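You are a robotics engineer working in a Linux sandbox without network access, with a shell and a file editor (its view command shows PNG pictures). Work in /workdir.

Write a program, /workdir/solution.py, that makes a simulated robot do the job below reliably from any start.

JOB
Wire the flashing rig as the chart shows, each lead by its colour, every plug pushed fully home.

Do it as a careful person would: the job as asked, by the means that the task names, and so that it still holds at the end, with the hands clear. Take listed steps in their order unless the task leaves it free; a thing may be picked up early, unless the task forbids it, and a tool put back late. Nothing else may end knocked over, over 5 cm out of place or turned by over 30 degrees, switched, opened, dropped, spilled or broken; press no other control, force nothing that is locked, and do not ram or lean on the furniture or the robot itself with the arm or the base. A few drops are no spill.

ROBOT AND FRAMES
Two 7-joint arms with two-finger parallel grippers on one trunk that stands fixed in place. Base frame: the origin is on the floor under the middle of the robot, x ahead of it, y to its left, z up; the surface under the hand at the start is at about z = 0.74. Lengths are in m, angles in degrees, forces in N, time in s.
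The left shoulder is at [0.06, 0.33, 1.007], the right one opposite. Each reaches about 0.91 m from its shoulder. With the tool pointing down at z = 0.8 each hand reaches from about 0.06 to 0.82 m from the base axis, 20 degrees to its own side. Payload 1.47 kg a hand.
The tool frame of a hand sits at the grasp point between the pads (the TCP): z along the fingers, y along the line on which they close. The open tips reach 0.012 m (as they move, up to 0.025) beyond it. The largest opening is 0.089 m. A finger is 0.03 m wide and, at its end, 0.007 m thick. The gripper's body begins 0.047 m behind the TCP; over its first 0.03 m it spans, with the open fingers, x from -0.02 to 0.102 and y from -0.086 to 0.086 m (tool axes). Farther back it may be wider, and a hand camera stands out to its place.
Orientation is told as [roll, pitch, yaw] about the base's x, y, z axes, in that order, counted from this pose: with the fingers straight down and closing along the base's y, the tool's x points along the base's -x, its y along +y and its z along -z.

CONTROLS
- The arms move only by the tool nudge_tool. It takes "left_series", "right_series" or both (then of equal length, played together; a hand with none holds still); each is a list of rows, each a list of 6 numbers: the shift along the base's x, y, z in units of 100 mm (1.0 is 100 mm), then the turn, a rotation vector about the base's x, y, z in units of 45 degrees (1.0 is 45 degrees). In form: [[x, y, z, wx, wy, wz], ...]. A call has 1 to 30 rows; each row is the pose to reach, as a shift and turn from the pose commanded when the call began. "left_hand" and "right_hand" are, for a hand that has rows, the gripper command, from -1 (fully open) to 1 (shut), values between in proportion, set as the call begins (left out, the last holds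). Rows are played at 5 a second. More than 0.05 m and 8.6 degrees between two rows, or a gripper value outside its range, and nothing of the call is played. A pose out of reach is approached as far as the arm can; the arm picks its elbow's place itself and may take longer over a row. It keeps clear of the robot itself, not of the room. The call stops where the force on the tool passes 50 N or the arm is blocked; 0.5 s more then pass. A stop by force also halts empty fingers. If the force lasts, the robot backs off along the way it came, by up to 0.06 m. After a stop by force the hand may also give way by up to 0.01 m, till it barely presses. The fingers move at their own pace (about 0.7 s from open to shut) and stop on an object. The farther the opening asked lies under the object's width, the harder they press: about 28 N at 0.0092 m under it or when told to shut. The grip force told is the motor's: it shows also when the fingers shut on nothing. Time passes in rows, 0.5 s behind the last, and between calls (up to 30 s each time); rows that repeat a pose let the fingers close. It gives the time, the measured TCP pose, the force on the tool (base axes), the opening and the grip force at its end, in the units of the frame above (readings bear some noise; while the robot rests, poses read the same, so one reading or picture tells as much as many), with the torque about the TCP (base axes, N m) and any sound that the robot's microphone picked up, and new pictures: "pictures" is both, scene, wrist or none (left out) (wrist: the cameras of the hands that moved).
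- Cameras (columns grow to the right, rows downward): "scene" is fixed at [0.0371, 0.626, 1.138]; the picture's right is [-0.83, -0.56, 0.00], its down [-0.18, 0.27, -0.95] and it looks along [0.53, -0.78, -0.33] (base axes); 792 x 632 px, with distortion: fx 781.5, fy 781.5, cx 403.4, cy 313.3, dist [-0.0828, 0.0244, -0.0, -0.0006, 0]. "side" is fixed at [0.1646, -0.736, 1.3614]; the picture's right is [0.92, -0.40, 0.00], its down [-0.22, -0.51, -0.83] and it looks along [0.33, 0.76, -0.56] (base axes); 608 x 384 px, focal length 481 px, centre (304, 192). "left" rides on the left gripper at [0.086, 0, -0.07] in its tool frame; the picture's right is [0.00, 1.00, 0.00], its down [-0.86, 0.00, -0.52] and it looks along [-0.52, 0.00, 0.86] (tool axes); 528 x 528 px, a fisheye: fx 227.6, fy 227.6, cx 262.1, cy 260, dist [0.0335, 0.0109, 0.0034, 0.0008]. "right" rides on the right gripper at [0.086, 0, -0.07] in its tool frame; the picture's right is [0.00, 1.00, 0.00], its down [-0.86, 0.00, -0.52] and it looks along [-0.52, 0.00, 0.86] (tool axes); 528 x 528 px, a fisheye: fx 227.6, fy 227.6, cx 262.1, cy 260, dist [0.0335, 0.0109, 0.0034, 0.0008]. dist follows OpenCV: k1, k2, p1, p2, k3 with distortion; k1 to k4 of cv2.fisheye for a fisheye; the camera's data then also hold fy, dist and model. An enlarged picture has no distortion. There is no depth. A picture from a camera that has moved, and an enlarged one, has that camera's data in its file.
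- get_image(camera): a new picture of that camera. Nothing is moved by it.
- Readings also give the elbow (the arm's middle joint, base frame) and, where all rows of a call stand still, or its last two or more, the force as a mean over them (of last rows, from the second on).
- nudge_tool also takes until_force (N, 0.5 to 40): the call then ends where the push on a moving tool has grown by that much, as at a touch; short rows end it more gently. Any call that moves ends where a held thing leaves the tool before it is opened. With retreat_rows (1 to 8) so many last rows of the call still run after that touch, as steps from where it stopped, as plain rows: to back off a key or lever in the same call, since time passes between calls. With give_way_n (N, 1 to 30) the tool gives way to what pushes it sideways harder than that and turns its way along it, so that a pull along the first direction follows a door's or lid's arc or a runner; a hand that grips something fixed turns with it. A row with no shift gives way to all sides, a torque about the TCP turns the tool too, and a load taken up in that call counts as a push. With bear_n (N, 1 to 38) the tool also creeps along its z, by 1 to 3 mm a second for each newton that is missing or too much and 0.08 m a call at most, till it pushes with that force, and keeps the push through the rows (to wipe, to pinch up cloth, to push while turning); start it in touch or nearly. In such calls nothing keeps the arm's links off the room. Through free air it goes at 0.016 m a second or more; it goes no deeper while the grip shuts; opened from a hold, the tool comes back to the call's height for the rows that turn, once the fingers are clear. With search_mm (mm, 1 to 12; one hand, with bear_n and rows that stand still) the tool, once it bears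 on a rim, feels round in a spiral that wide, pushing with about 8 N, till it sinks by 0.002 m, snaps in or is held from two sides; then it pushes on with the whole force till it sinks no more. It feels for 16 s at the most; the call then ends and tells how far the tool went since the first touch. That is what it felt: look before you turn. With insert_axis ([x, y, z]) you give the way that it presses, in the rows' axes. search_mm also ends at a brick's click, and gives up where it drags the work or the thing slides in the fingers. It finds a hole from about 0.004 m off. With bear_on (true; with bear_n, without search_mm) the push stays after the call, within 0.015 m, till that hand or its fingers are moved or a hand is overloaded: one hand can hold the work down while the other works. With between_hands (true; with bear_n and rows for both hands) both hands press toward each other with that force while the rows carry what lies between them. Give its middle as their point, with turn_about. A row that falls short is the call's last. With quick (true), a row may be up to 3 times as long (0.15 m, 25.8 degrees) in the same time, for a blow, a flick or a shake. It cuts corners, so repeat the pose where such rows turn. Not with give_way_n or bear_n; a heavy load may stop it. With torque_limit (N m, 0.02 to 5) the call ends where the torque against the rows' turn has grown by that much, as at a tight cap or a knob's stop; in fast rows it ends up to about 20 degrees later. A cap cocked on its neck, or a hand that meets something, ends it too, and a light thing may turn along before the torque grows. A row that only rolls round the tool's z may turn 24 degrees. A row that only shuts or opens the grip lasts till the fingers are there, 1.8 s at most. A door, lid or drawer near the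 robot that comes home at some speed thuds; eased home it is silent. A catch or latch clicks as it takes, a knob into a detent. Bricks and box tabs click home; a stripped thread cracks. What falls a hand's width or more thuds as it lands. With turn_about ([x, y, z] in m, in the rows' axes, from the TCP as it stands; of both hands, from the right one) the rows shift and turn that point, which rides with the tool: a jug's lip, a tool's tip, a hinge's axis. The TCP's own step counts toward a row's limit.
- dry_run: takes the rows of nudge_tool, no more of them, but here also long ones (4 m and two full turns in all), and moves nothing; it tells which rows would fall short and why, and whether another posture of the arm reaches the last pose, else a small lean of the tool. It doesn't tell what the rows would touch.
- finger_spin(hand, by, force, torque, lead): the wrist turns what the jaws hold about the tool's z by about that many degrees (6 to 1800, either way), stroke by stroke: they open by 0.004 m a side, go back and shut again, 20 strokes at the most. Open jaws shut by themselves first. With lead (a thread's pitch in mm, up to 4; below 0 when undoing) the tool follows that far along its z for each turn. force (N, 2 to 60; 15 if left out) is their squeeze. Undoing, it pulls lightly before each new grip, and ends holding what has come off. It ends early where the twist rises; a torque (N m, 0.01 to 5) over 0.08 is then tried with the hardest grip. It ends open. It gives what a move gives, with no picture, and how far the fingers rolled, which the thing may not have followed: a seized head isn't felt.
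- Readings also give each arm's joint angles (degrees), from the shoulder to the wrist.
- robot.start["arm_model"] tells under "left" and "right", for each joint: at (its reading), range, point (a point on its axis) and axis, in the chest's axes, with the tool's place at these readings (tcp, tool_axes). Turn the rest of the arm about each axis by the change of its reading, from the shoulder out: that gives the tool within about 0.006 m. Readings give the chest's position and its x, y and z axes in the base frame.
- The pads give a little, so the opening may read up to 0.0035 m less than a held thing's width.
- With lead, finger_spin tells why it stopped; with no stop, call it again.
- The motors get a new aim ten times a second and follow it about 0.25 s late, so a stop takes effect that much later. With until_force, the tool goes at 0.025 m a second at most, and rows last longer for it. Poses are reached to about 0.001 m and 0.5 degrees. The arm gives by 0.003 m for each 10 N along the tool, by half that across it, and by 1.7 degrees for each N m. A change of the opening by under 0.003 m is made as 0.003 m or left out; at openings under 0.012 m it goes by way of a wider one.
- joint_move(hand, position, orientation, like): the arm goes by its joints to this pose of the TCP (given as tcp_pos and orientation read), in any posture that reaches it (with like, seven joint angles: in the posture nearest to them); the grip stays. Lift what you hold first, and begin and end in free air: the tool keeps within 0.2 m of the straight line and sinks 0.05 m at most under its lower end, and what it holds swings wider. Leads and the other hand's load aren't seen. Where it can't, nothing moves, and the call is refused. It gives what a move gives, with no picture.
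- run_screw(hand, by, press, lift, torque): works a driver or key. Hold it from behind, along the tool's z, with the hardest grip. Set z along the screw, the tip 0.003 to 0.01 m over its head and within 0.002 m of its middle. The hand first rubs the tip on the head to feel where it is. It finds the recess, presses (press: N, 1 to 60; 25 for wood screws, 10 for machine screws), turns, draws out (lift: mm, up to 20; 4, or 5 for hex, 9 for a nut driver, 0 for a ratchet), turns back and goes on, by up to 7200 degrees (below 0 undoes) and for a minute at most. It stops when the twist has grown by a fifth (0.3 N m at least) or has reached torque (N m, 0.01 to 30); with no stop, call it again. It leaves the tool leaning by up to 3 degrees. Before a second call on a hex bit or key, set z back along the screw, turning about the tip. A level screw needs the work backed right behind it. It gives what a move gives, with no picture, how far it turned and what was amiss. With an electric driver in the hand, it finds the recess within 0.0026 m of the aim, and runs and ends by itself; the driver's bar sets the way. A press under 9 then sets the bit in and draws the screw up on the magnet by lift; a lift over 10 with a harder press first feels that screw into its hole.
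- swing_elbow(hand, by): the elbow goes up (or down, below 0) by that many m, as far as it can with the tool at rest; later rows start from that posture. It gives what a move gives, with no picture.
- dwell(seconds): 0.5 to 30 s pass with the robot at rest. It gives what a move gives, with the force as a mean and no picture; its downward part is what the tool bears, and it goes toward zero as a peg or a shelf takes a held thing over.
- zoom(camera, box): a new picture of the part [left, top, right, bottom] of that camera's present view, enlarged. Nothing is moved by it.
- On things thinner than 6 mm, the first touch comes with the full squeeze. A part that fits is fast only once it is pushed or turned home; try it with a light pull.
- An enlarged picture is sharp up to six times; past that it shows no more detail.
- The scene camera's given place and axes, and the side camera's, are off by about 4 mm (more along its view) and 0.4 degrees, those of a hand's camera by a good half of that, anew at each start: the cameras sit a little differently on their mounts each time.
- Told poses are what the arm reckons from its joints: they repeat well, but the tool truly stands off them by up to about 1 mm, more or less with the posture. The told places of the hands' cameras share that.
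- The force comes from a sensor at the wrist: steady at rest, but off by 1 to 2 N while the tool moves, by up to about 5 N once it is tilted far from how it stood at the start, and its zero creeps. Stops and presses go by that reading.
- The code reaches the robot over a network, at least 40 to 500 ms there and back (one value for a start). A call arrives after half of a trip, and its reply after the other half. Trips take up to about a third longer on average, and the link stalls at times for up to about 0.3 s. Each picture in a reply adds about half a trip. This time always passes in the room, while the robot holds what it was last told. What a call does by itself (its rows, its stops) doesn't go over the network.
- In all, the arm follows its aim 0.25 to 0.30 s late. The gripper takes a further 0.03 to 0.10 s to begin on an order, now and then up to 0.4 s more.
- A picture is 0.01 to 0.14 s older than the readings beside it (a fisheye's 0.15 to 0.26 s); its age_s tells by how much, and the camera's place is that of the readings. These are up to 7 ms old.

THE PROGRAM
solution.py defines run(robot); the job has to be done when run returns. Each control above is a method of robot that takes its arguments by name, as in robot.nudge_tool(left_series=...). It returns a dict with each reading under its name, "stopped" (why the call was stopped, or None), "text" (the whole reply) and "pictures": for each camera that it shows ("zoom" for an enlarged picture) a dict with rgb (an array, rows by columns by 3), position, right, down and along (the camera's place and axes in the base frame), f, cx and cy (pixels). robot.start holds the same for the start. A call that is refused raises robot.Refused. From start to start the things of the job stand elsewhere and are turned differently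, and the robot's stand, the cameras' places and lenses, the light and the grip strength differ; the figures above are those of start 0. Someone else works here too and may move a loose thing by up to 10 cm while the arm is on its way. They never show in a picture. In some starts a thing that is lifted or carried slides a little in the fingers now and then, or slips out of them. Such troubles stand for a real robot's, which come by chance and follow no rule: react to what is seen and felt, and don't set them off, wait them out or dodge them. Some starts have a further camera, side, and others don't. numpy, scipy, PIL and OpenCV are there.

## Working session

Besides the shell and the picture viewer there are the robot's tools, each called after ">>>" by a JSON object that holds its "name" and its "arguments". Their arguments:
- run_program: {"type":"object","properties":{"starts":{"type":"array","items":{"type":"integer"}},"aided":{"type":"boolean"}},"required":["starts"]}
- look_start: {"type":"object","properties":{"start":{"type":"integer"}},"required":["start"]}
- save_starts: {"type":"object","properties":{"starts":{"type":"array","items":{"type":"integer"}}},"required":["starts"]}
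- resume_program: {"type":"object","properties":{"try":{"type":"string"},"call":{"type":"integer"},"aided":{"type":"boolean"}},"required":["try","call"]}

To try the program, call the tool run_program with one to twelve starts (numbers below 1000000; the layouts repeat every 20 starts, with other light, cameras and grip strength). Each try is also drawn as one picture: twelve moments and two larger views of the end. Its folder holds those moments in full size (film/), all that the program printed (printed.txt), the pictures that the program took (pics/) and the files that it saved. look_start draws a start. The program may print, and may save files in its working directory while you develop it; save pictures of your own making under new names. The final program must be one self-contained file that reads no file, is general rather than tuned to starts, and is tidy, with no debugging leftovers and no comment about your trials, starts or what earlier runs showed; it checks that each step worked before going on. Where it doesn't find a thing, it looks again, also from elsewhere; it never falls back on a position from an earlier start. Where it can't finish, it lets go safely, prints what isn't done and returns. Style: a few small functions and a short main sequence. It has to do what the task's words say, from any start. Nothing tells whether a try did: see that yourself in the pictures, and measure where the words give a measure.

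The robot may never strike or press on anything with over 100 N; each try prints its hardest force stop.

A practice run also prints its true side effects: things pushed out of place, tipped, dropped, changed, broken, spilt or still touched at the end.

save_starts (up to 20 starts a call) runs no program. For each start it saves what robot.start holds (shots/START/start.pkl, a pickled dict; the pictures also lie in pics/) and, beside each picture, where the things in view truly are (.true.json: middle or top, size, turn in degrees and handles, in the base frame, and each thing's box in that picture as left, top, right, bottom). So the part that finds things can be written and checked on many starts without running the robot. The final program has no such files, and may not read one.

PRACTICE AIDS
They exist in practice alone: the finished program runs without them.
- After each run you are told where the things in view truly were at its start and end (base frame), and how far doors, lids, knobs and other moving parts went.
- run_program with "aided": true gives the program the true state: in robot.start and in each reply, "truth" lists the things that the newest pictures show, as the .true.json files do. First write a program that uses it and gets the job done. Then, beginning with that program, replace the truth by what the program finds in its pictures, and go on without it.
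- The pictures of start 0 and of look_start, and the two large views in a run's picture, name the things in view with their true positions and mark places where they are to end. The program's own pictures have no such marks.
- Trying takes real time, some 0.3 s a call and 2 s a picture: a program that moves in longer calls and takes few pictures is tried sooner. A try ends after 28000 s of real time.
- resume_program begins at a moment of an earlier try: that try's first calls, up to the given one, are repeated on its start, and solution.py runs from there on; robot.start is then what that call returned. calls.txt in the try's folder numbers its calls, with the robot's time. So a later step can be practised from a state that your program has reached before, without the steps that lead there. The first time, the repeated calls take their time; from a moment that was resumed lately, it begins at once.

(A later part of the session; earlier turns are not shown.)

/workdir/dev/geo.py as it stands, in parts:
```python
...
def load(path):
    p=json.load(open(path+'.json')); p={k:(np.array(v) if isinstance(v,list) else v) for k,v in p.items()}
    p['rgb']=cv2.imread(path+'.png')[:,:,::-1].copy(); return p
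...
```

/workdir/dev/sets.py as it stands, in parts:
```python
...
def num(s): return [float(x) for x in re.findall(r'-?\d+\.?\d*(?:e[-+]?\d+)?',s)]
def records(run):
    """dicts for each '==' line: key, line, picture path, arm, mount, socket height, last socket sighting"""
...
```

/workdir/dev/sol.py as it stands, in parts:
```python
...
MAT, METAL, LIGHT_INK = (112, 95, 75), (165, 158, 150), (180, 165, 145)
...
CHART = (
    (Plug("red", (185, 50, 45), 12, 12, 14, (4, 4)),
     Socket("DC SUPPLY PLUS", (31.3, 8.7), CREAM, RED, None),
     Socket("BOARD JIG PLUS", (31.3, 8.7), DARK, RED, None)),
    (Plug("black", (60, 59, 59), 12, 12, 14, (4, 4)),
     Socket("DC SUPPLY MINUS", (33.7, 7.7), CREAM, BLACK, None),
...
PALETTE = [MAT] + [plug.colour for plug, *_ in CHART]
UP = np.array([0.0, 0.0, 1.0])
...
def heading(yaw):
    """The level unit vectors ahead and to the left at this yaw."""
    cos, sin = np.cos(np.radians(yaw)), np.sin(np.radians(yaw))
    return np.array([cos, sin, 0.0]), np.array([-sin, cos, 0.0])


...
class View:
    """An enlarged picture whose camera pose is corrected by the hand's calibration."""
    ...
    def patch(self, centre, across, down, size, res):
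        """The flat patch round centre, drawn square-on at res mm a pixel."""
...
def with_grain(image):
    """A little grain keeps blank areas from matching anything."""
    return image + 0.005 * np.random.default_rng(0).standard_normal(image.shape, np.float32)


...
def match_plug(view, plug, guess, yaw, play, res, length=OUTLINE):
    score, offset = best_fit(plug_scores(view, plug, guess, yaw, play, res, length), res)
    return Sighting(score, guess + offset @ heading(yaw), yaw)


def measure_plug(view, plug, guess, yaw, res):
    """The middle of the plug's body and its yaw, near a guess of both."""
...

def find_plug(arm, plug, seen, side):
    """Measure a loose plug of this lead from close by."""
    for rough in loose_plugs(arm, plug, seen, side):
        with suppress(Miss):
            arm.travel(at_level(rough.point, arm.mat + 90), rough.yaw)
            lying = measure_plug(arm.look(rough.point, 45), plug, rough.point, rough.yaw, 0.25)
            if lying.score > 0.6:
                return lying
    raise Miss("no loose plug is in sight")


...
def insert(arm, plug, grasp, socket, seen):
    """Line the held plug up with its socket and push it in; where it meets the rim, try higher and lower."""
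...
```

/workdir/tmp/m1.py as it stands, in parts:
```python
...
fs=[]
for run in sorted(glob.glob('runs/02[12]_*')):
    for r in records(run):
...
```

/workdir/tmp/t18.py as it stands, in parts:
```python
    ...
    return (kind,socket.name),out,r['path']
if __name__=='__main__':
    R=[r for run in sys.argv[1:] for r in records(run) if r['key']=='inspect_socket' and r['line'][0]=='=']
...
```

View /workdir/tmp/a.png

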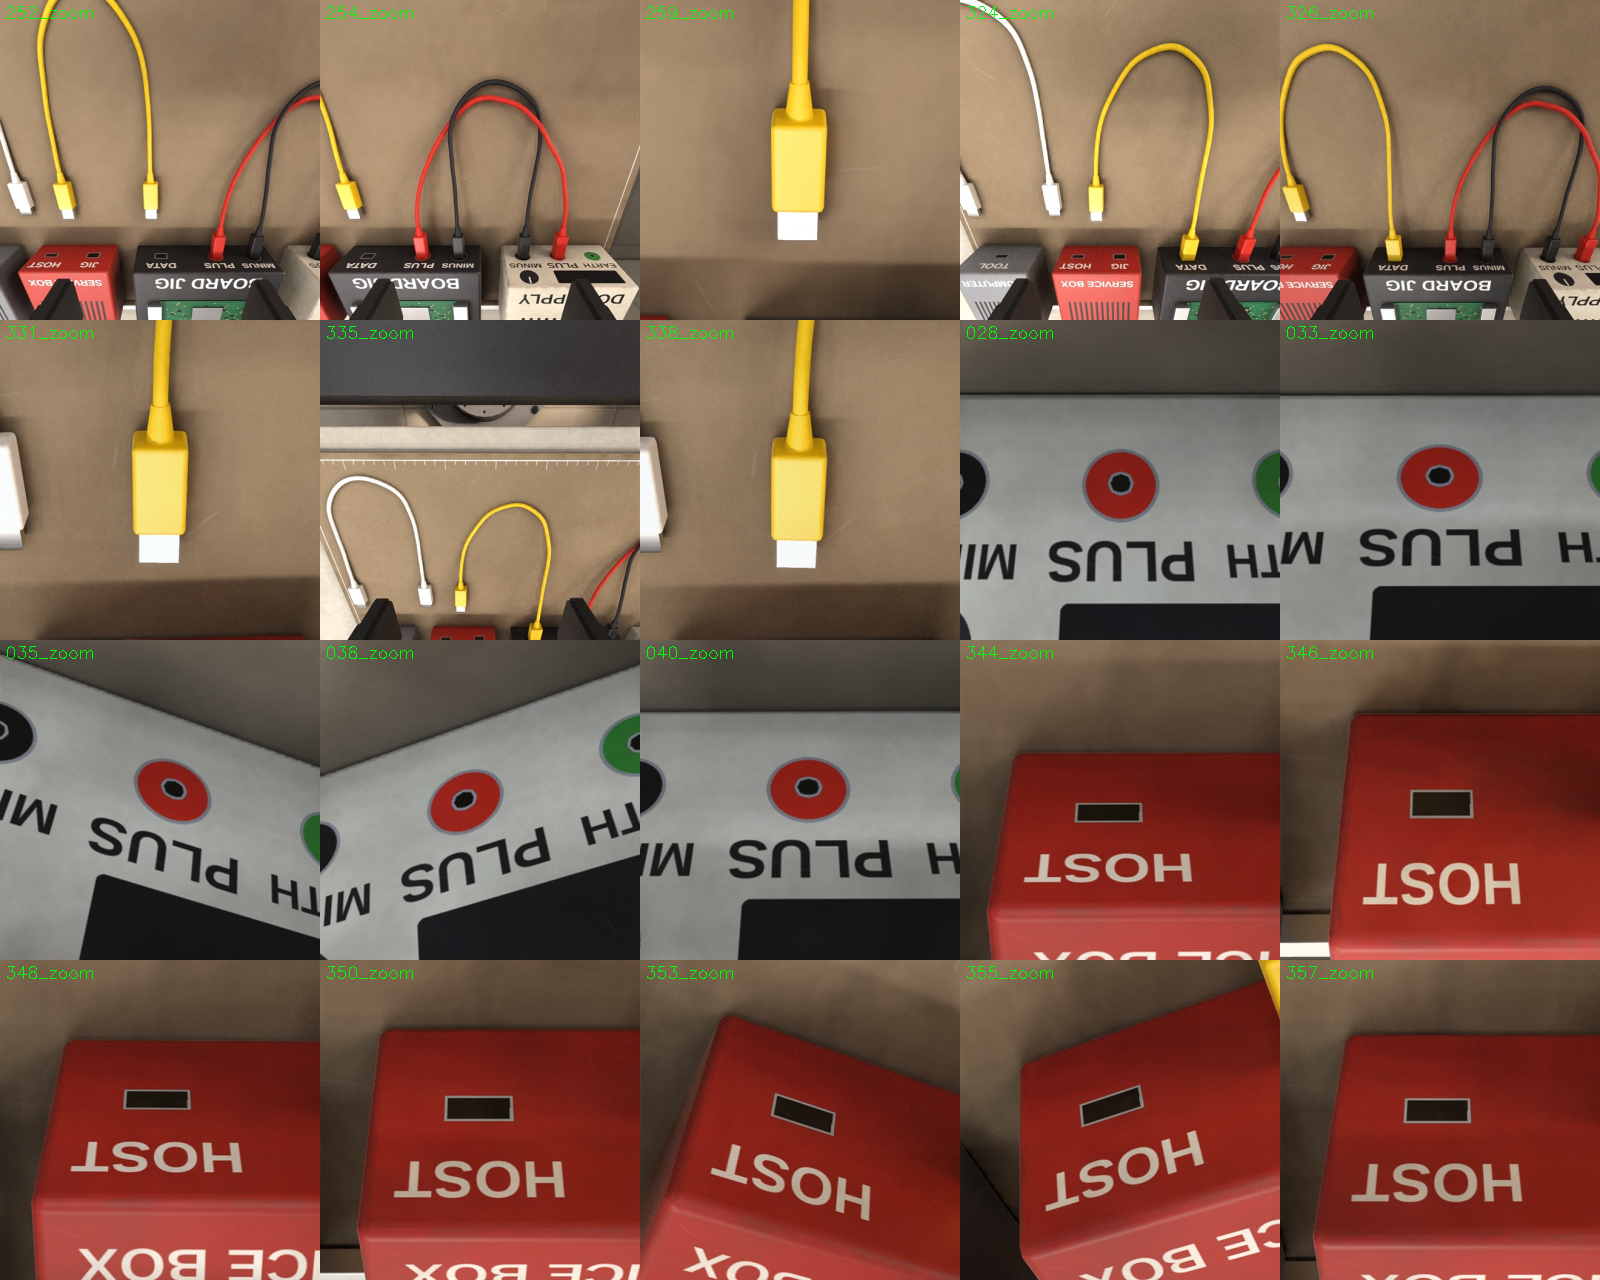

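```bash
cd /workdir; grep -h "== mount" runs/01[5-7]*/log.txt runs/02[12]*/log.txt | sed 's/.*\[//;s/\]//' | python3 -c "
import sys,numpy as np
a=np.loadtxt(sys.stdin); np.set_printoptions(precision=2,suppress=True); print(len(a),a.std(0),a.min(0),a.max(0))"; grep "== mount" runs/022_start5[23]/log.txt
cat > tmp/c1.py <<'E'
import sys,glob,pickle; sys.path.insert(0,'dev')
from sets import *; import sol; from sol import *
from multiprocessing import Pool
cv2.setNumThreads(1)
P={p.name:p for p,*_ in CHART}
def job(r):
    plug=P[r['conn'][0]]; view=View(load(r['path']),r['mount']); v=num(r['line']); pt=np.array(v[1:4]); a,l=heading(v[4])
    top=view.patch(pt+UP*plug.height/2,a,l,(20,plug.width-5),0.5).reshape(-1,3)
    near=np.vstack([view.patch(pt-UP*plug.height/2+s*l*(plug.width/2+7),a,l,(24,5),0.5).reshape(-1,3) for s in(1,-1)])
    return plug.name,r['path'],np.median(top,0),np.median(near,0),view.ground
if __name__=='__main__':
    R=[r for run in sorted(glob.glob('runs/01[6-9]_*')+glob.glob('runs/02[12]_*')) for r in records(run) if r['key']=='find_plug' and r['line'][0]=='=']
    with Pool(2) as p: O=p.map(job,R)
    pickle.dump(O,open('tmp/cols.pkl','wb'))
    np.set_printoptions(precision=0,suppress=True)
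    for name in P:
        o=[x for x in O if x[0]==name]; rel=np.array([x[2]/x[4]*MAT for x in o]); key=rel[:,2]/rel[:,0]
        print(name,len(o),'median',np.median(rel,0))
        for i in list(np.argsort(key)[[0,1,len(o)//10,-len(o)//10,-4,-3,-2,-1]]): print('   ',o[i][1][9:],'rel',rel[i],'raw',o[i][2],'near',o[i][3],'ground',o[i][4])
E
python3 tmp/c1.py
```

```text
66 [1.51 1.29 2.35 0.13 0.1  0.15] [-4.52 -2.96 -8.1  -0.24 -0.24 -0.26] [3.61 3.49 7.94 0.34 0.3  0.41]
runs/022_start52/log.txt:== mount left [-2.38 -2.23  5.15  0.18 -0.24 -0.  ]
runs/022_start52/log.txt:== mount right [ 1.21 -1.38  0.59  0.14  0.02 -0.2 ]
runs/022_start53/log.txt:== mount left [-1.27  0.58  1.2  -0.14 -0.09 -0.26]
runs/022_start53/log.txt:== mount right [ 0.3   0.16  7.94 -0.02  0.18  0.22]
red 116 median [179.  55.  49.]
    start39/pics/052_zoom rel [197.  53.  44.] raw [209.  57.  47.] near [128.  99.  75.] ground [119. 101.  80.]
    start58/pics/109_zoom rel [217.  55.  49.] raw [180.  43.  37.] near [93. 67. 51.] ground [93. 74. 57.]
    start26/pics/108_zoom rel [177.  51.  44.] raw [202.  56.  47.] near [112.  89.  68.] ground [128. 105.  81.]
    start34/pics/217_zoom rel [169.  73.  68.] raw [188.  80.  73.] near [95. 78. 59.] ground [124. 105.  81.]
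    start32/pics/215_zoom rel [185.  86.  82.] raw [187.  87.  84.] near [100.  82.  65.] ground [113.  96.  77.]
    start44/pics/189_zoom rel [191.  88.  85.] raw [174.  85.  85.] near [91. 80. 67.] ground [102.  91.  75.]
    start38/pics/140_zoom rel [176.  84.  79.] raw [196.  93.  82.] near [105.  86.  63.] ground [125. 105.  78.]
    start31/pics/235_zoom rel [199.  97.  92.] raw [202. 100.  99.] near [103.  88.  72.] ground [114.  98.  80.]
black 111 median [64. 63. 64.]
    start54/pics/189_zoom rel [72. 69. 68.] raw [83. 80. 76.] near [123. 105.  79.] ground [130. 110.  84.]
    start55/pics/206_zoom rel [101.  98.  95.] raw [115. 113. 107.] near [128. 110.  86.] ground [128. 110.  85.]
    start31/pics/355_zoom rel [99. 96. 95.] raw [103. 102. 105.] near [117. 102.  84.] ground [117. 101.  83.]
    start49/pics/157_zoom rel [52. 51. 52.] raw [50. 50. 55.] near [102.  88.  76.] ground [109.  93.  79.]
    start40/pics/236_zoom rel [69. 70. 72.] raw [57. 59. 59.] near [75. 65. 50.] ground [93. 80. 61.]
    start39/pics/164_zoom rel [51. 53. 53.] raw [55. 56. 58.] near [95. 83. 67.] ground [121. 102.  81.]
    start39/pics/247_zoom rel [45. 47. 48.] raw [46. 47. 49.] near [84. 73. 59.] ground [113.  96.  76.]
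    start58/pics/213_zoom rel [60. 64. 72.] raw [62. 60. 64.] near [108.  82.  62.] ground [115.  89.  67.]
yellow 89 median [213. 180.  70.]
    start48/pics/257_zoom rel [201. 166.  47.] raw [189. 155.  44.] near [92. 78. 61.] ground [105.  89.  71.]
    start35/pics/402_zoom rel [200. 165.  49.] raw [186. 153.  44.] near [92. 78. 58.] ground [104.  88.  68.]
    start35/pics/449_zoom rel [203. 167.  52.] raw [202. 165.  50.] near [88. 73. 56.] ground [111.  94.  72.]
    start31/pics/471_zoom rel [226. 189.  86.] raw [246. 209.  98.] near [125. 107.  88.] ground [122. 105.  85.]
    start54/pics/335_zoom rel [198. 184.  88.] raw [255. 236. 107.] near [146. 123.  92.] ground [144. 122.  92.]
    start50/pics/259_zoom rel [198. 186.  94.] raw [255. 235. 117.] near [146. 120.  93.] ground [144. 120.  93.]
    start55/pics/325_zoom rel [204. 183. 100.] raw [246. 224. 117.] near [136. 116.  87.] ground [135. 116.  88.]
    start50/pics/338_zoom rel [198. 184. 100.] raw [247. 227. 122.] near [139. 116.  90.] ground [140. 117.  91.]
white 87 median [214. 210. 205.]
    start52/pics/417_zoom rel [210. 204. 195.] raw [233. 232. 240.] near [120. 106.  92.] ground [124. 108.  92.]
    start52/pics/371_zoom rel [214. 208. 198.] raw [215. 215. 222.] near [111.  97.  84.] ground [113.  98.  84.]
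    start46/pics/365_zoom rel [214. 207. 200.] raw [231. 229. 219.] near [118. 103.  80.] ground [121. 105.  82.]
    start24/pics/416_zoom rel [205. 210. 205.] raw [255. 255. 251.] near [142. 118.  95.] ground [139. 115.  92.]
    start55/pics/417_zoom rel [197. 196. 202.] raw [236. 239. 237.] near [137. 118.  90.] ground [134. 116.  88.]
    start50/pics/381_zoom rel [199. 204. 205.] raw [249. 252. 252.] near [141. 119.  93.] ground [140. 117.  92.]
    start50/pics/423_zoom rel [195. 200. 202.] raw [244. 246. 247.] near [141. 119.  93.] ground [140. 117.  92.]
    start54/pics/428_zoom rel [194. 193. 201.] raw [255. 255. 255.] near [152. 130.  98.] ground [147. 125.  95.]
```

```bash
cd /workdir; cp dev/sol.py dev/sol_v4.py; cat > tmp/t19.py <<'E'
import sys,glob,re; sys.path.insert(0,'dev')
from sets import *; import sol; from sol import *
from multiprocessing import Pool
from collections import defaultdict
cv2.setNumThreads(1)
P={p.name:p for p,*_ in CHART}
old=sol.plug_pixels
def make(glare,up):
    def cg(image,colour):
        gap=np.log((image+3)/np.float32(np.add(colour,3))); m=gap.mean(-1,keepdims=True)
        return np.linalg.norm(gap-np.where(m>0,1-up,0.9)*m,axis=-1)
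    def pp(image,ground,plug):
        g=lambda c: cg(image,np.minimum(c*ground/MAT,255))
        own=np.minimum(g(plug.colour),g(np.add(plug.colour,glare)))
        return with_grain(np.tanh((np.min([g(c) for c in PALETTE if c!=plug.colour],axis=0)-own)/0.1))
    return pp
V={'old':old,'g30':make(30,.1),'g45':make(45,.1),'g45u.3':make(45,.3),'g30u.3':make(30,.3)}
def job(r):
    plug=P[r['conn'][0]]; pic=load(r['path']); v=num(r['line']); pt=np.array(v[1:4]); out={}
    for gain in (1,1.2):
        p=dict(pic); p['rgb']=np.minimum(pic['rgb']*gain,255); view=View(p,r['mount'])
        for k,f in V.items():
            sol.plug_pixels=f
            if r['key']=='find_plug':
                m=measure_plug(view,plug,pt+[1,1,0],v[4]+2,0.5); out[k,gain]=[m.score,(m.point-pt)@heading(v[4])[0],m.yaw-v[4]]
            else:
                pt,yaw=r['seen']; a,l=heading(yaw); b=match_plug(view,plug,pt-20*a,yaw,12,0.5,length=17); out[k,gain]=[b.score,(pt-b.point)@a-14,0]
    return r['key'][:4]+' '+plug.name,out
if __name__=='__main__':
    R=[r for run in sorted(glob.glob('runs/017_*')+glob.glob('runs/02[12]_*')) for r in records(run) if r['line'][0]=='=' and (r['key']=='find_plug' or (r['key']=='inspect_socket' and 'None' not in r['line'] and num(r['line'])[-1]<2))]
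    O=defaultdict(list)
    with Pool(2) as p:
        for k,o in p.map(job,R): O[k].append(o)
    for k in sorted(O):
        for n in V:
            print(k.ljust(11),n.ljust(7),'  ||  '.join((lambda a:f"score {a[:,0].min():.2f} {np.median(a[:,0]):.2f} along {a[:,1].min():5.1f} {a[:,1].max():4.1f} yaw {np.abs(a[:,2]).max():.1f}")(np.array([o[n,g] for o in O[k]])) for g in (1,1.2)))
E
time python3 tmp/t19.py
```

```text
multiprocessing.pool.RemoteTraceback: 
"""
Traceback (most recent call last):
  File "/workdir/tmp/t19.py", line 25, in job
    m=measure_plug(view,plug,pt+[1,1,0],v[4]+2,0.5); out[k,gain]=[m.score,(m.point-pt)@heading(v[4])[0],m.yaw-v[4]]
  File "/workdir/dev/sol.py", line 269, in measure_plug
    fits = [match_plug(view, plug, guess, yaw + step * k, play, res) for k in range(-3, 4)]
            ~~~~~~~~~~^^^^^^^^^^^^^^^^^^^^^^^^^^^^^^^^^^^^^^^^^^^^^^
  File "/workdir/dev/sol.py", line 262, in match_plug
    score, offset = best_fit(plug_scores(view, plug, guess, yaw, play, res, length), res)
                             ~~~~~~~~~~~^^^^^^^^^^^^^^^^^^^^^^^^^^^^^^^^^^^^^^^^^^^
  File "/workdir/dev/sol.py", line 258, in plug_scores
    return correlate(plug_pixels(image, view.ground, plug), template)
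  File "/workdir/dev/sol.py", line 155, in correlate
    return cv2.matchTemplate(image, template, cv2.TM_CCOEFF_NORMED)
           ~~~~~~~~~~~~~~~~~^^^^^^^^^^^^^^^^^^^^^^^^^^^^^^^^^^^^^^^
cv2.error: OpenCV(4.12.0) /io/opencv/modules/imgproc/src/templmatch.cpp:1168: error: (-215:Assertion failed) (depth == CV_8U || depth == CV_32F) && type == _templ.type() && _img.dims() <= 2 in function 'matchTemplate'

"""

The above exception was the direct cause of the following exception:

Traceback (most recent call last):
  File "/workdir/tmp/t19.py", line 33, in <module>
    for k,o in p.map(job,R): O[k].append(o)
               ~~~~~^^^^^^^
cv2.error: OpenCV(4.12.0) /io/opencv/modules/imgproc/src/templmatch.cpp:1168: error: (-215:Assertion failed) (depth == CV_8U || depth == CV_32F) && type == _templ.type() && _img.dims() <= 2 in function 'matchTemplate'


real	0m0.666s
user	0m0.975s
sys	0m0.064s
```

```bash
cd /workdir; sed -i 's/np.where(m>0,1-up,0.9)\*m/np.float32(np.where(m>0,1-up,0.9))*m/' tmp/t19.py; time python3 tmp/t19.py 2>&1 | tail -42
```

```text
find black  old     score 0.94 0.96 along  -0.1  0.1 yaw 0.5  ||  score 0.92 0.96 along  -0.1  0.1 yaw 0.5
find black  g30     score 0.93 0.96 along  -0.0  0.1 yaw 0.5  ||  score 0.93 0.96 along  -0.0  0.1 yaw 0.5
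find black  g45     score 0.93 0.96 along  -0.0  0.1 yaw 0.5  ||  score 0.93 0.96 along  -0.0  0.1 yaw 0.5
find black  g45u.3  score 0.93 0.96 along  -0.1  0.1 yaw 0.5  ||  score 0.93 0.96 along  -0.1  0.1 yaw 0.5
find black  g30u.3  score 0.94 0.96 along  -0.1  0.1 yaw 0.5  ||  score 0.92 0.96 along  -0.1  0.1 yaw 0.6
find red    old     score 0.84 0.96 along  -0.1  0.1 yaw 0.4  ||  score 0.83 0.96 along  -0.1  0.1 yaw 0.4
find red    g30     score 0.92 0.96 along  -0.1  0.1 yaw 0.9  ||  score 0.92 0.96 along  -0.1  0.2 yaw 0.9
find red    g45     score 0.90 0.96 along  -0.1  0.1 yaw 0.5  ||  score 0.90 0.96 along  -0.0  0.2 yaw 0.7
find red    g45u.3  score 0.90 0.96 along  -0.1  0.1 yaw 0.5  ||  score 0.90 0.96 along  -0.0  0.2 yaw 0.7
find red    g30u.3  score 0.92 0.96 along  -0.1  0.1 yaw 0.9  ||  score 0.92 0.96 along  -0.1  0.2 yaw 0.9
find white  old     score 0.93 0.95 along  -0.1  0.2 yaw 0.4  ||  score 0.92 0.95 along  -0.1  0.2 yaw 0.5
find white  g30     score 0.93 0.95 along  -0.1  0.9 yaw 0.4  ||  score 0.93 0.95 along  -0.1  0.8 yaw 0.3
find white  g45     score 0.93 0.95 along  -0.1  0.9 yaw 0.4  ||  score 0.93 0.95 along  -0.1  0.8 yaw 0.3
find white  g45u.3  score 0.92 0.94 along  -0.3  0.1 yaw 0.4  ||  score 0.92 0.94 along  -0.3  0.2 yaw 0.4
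find white  g30u.3  score 0.92 0.94 along  -0.3  0.1 yaw 0.4  ||  score 0.92 0.94 along  -0.3  0.2 yaw 0.4
find yellow old     score 0.62 0.94 along  -0.3  0.1 yaw 1.4  ||  score 0.50 0.94 along  -3.1  0.1 yaw 1.4
find yellow g30     score 0.83 0.93 along  -0.3  0.0 yaw 1.5  ||  score 0.83 0.93 along  -0.3  0.0 yaw 1.5
find yellow g45     score 0.80 0.93 along  -0.4  0.0 yaw 1.8  ||  score 0.82 0.93 along  -0.3  0.0 yaw 1.5
find yellow g45u.3  score 0.79 0.93 along  -0.4  0.1 yaw 1.7  ||  score 0.81 0.93 along  -0.3  0.1 yaw 1.5
find yellow g30u.3  score 0.83 0.93 along  -0.3  0.1 yaw 1.5  ||  score 0.83 0.93 along  -0.3  0.1 yaw 1.5
insp black  old     score 0.89 0.93 along  -6.0 -1.2 yaw 0.0  ||  score 0.89 0.93 along  -6.0 -1.1 yaw 0.0
insp black  g30     score 0.89 0.93 along  -6.0 -1.2 yaw 0.0  ||  score 0.89 0.93 along  -6.0 -1.1 yaw 0.0
insp black  g45     score 0.89 0.93 along  -6.0 -1.2 yaw 0.0  ||  score 0.89 0.93 along  -6.0 -1.1 yaw 0.0
insp black  g45u.3  score 0.89 0.93 along  -6.0 -1.2 yaw 0.0  ||  score 0.89 0.93 along  -6.0 -1.1 yaw 0.0
insp black  g30u.3  score 0.89 0.93 along  -6.0 -1.2 yaw 0.0  ||  score 0.89 0.93 along  -6.0 -1.1 yaw 0.0
insp red    old     score 0.95 0.97 along  -2.0 -0.1 yaw 0.0  ||  score 0.95 0.97 along  -2.1 -0.1 yaw 0.0
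insp red    g30     score 0.96 0.97 along  -1.8  0.1 yaw 0.0  ||  score 0.96 0.97 along  -1.9  0.3 yaw 0.0
insp red    g45     score 0.96 0.97 along  -1.7  0.2 yaw 0.0  ||  score 0.96 0.97 along  -1.8  0.3 yaw 0.0
insp red    g45u.3  score 0.96 0.97 along  -1.7  0.2 yaw 0.0  ||  score 0.96 0.97 along  -1.8  0.3 yaw 0.0
insp red    g30u.3  score 0.96 0.97 along  -1.8  0.1 yaw 0.0  ||  score 0.96 0.97 along  -1.9  0.3 yaw 0.0
insp white  old     score 0.93 0.97 along  -1.6  0.3 yaw 0.0  ||  score 0.93 0.97 along  -1.6  0.3 yaw 0.0
insp white  g30     score 0.91 0.97 along  -1.8  0.3 yaw 0.0  ||  score 0.91 0.97 along  -6.0  0.3 yaw 0.0
insp white  g45     score 0.91 0.97 along  -1.8  0.3 yaw 0.0  ||  score 0.91 0.97 along  -6.0  0.3 yaw 0.0
insp white  g45u.3  score 0.94 0.97 along  -1.5  0.4 yaw 0.0  ||  score 0.94 0.97 along  -1.6  0.4 yaw 0.0
insp white  g30u.3  score 0.94 0.97 along  -1.5  0.4 yaw 0.0  ||  score 0.94 0.97 along  -1.6  0.4 yaw 0.0
insp yellow old     score 0.95 0.97 along  -1.5  0.2 yaw 0.0  ||  score 0.94 0.97 along  -1.5  0.3 yaw 0.0
insp yellow g30     score 0.95 0.96 along  -1.4  0.3 yaw 0.0  ||  score 0.95 0.96 along  -1.4  0.3 yaw 0.0
insp yellow g45     score 0.95 0.97 along  -1.4  0.3 yaw 0.0  ||  score 0.95 0.97 along  -1.4  0.3 yaw 0.0
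insp yellow g45u.3  score 0.95 0.97 along  -1.4  0.3 yaw 0.0  ||  score 0.95 0.97 along  -1.4  0.3 yaw 0.0
insp yellow g30u.3  score 0.95 0.96 along  -1.4  0.3 yaw 0.0  ||  score 0.95 0.96 along  -1.4  0.3 yaw 0.0
real	1m11.539s
user	2m20.101s
sys	0m1.569s
```

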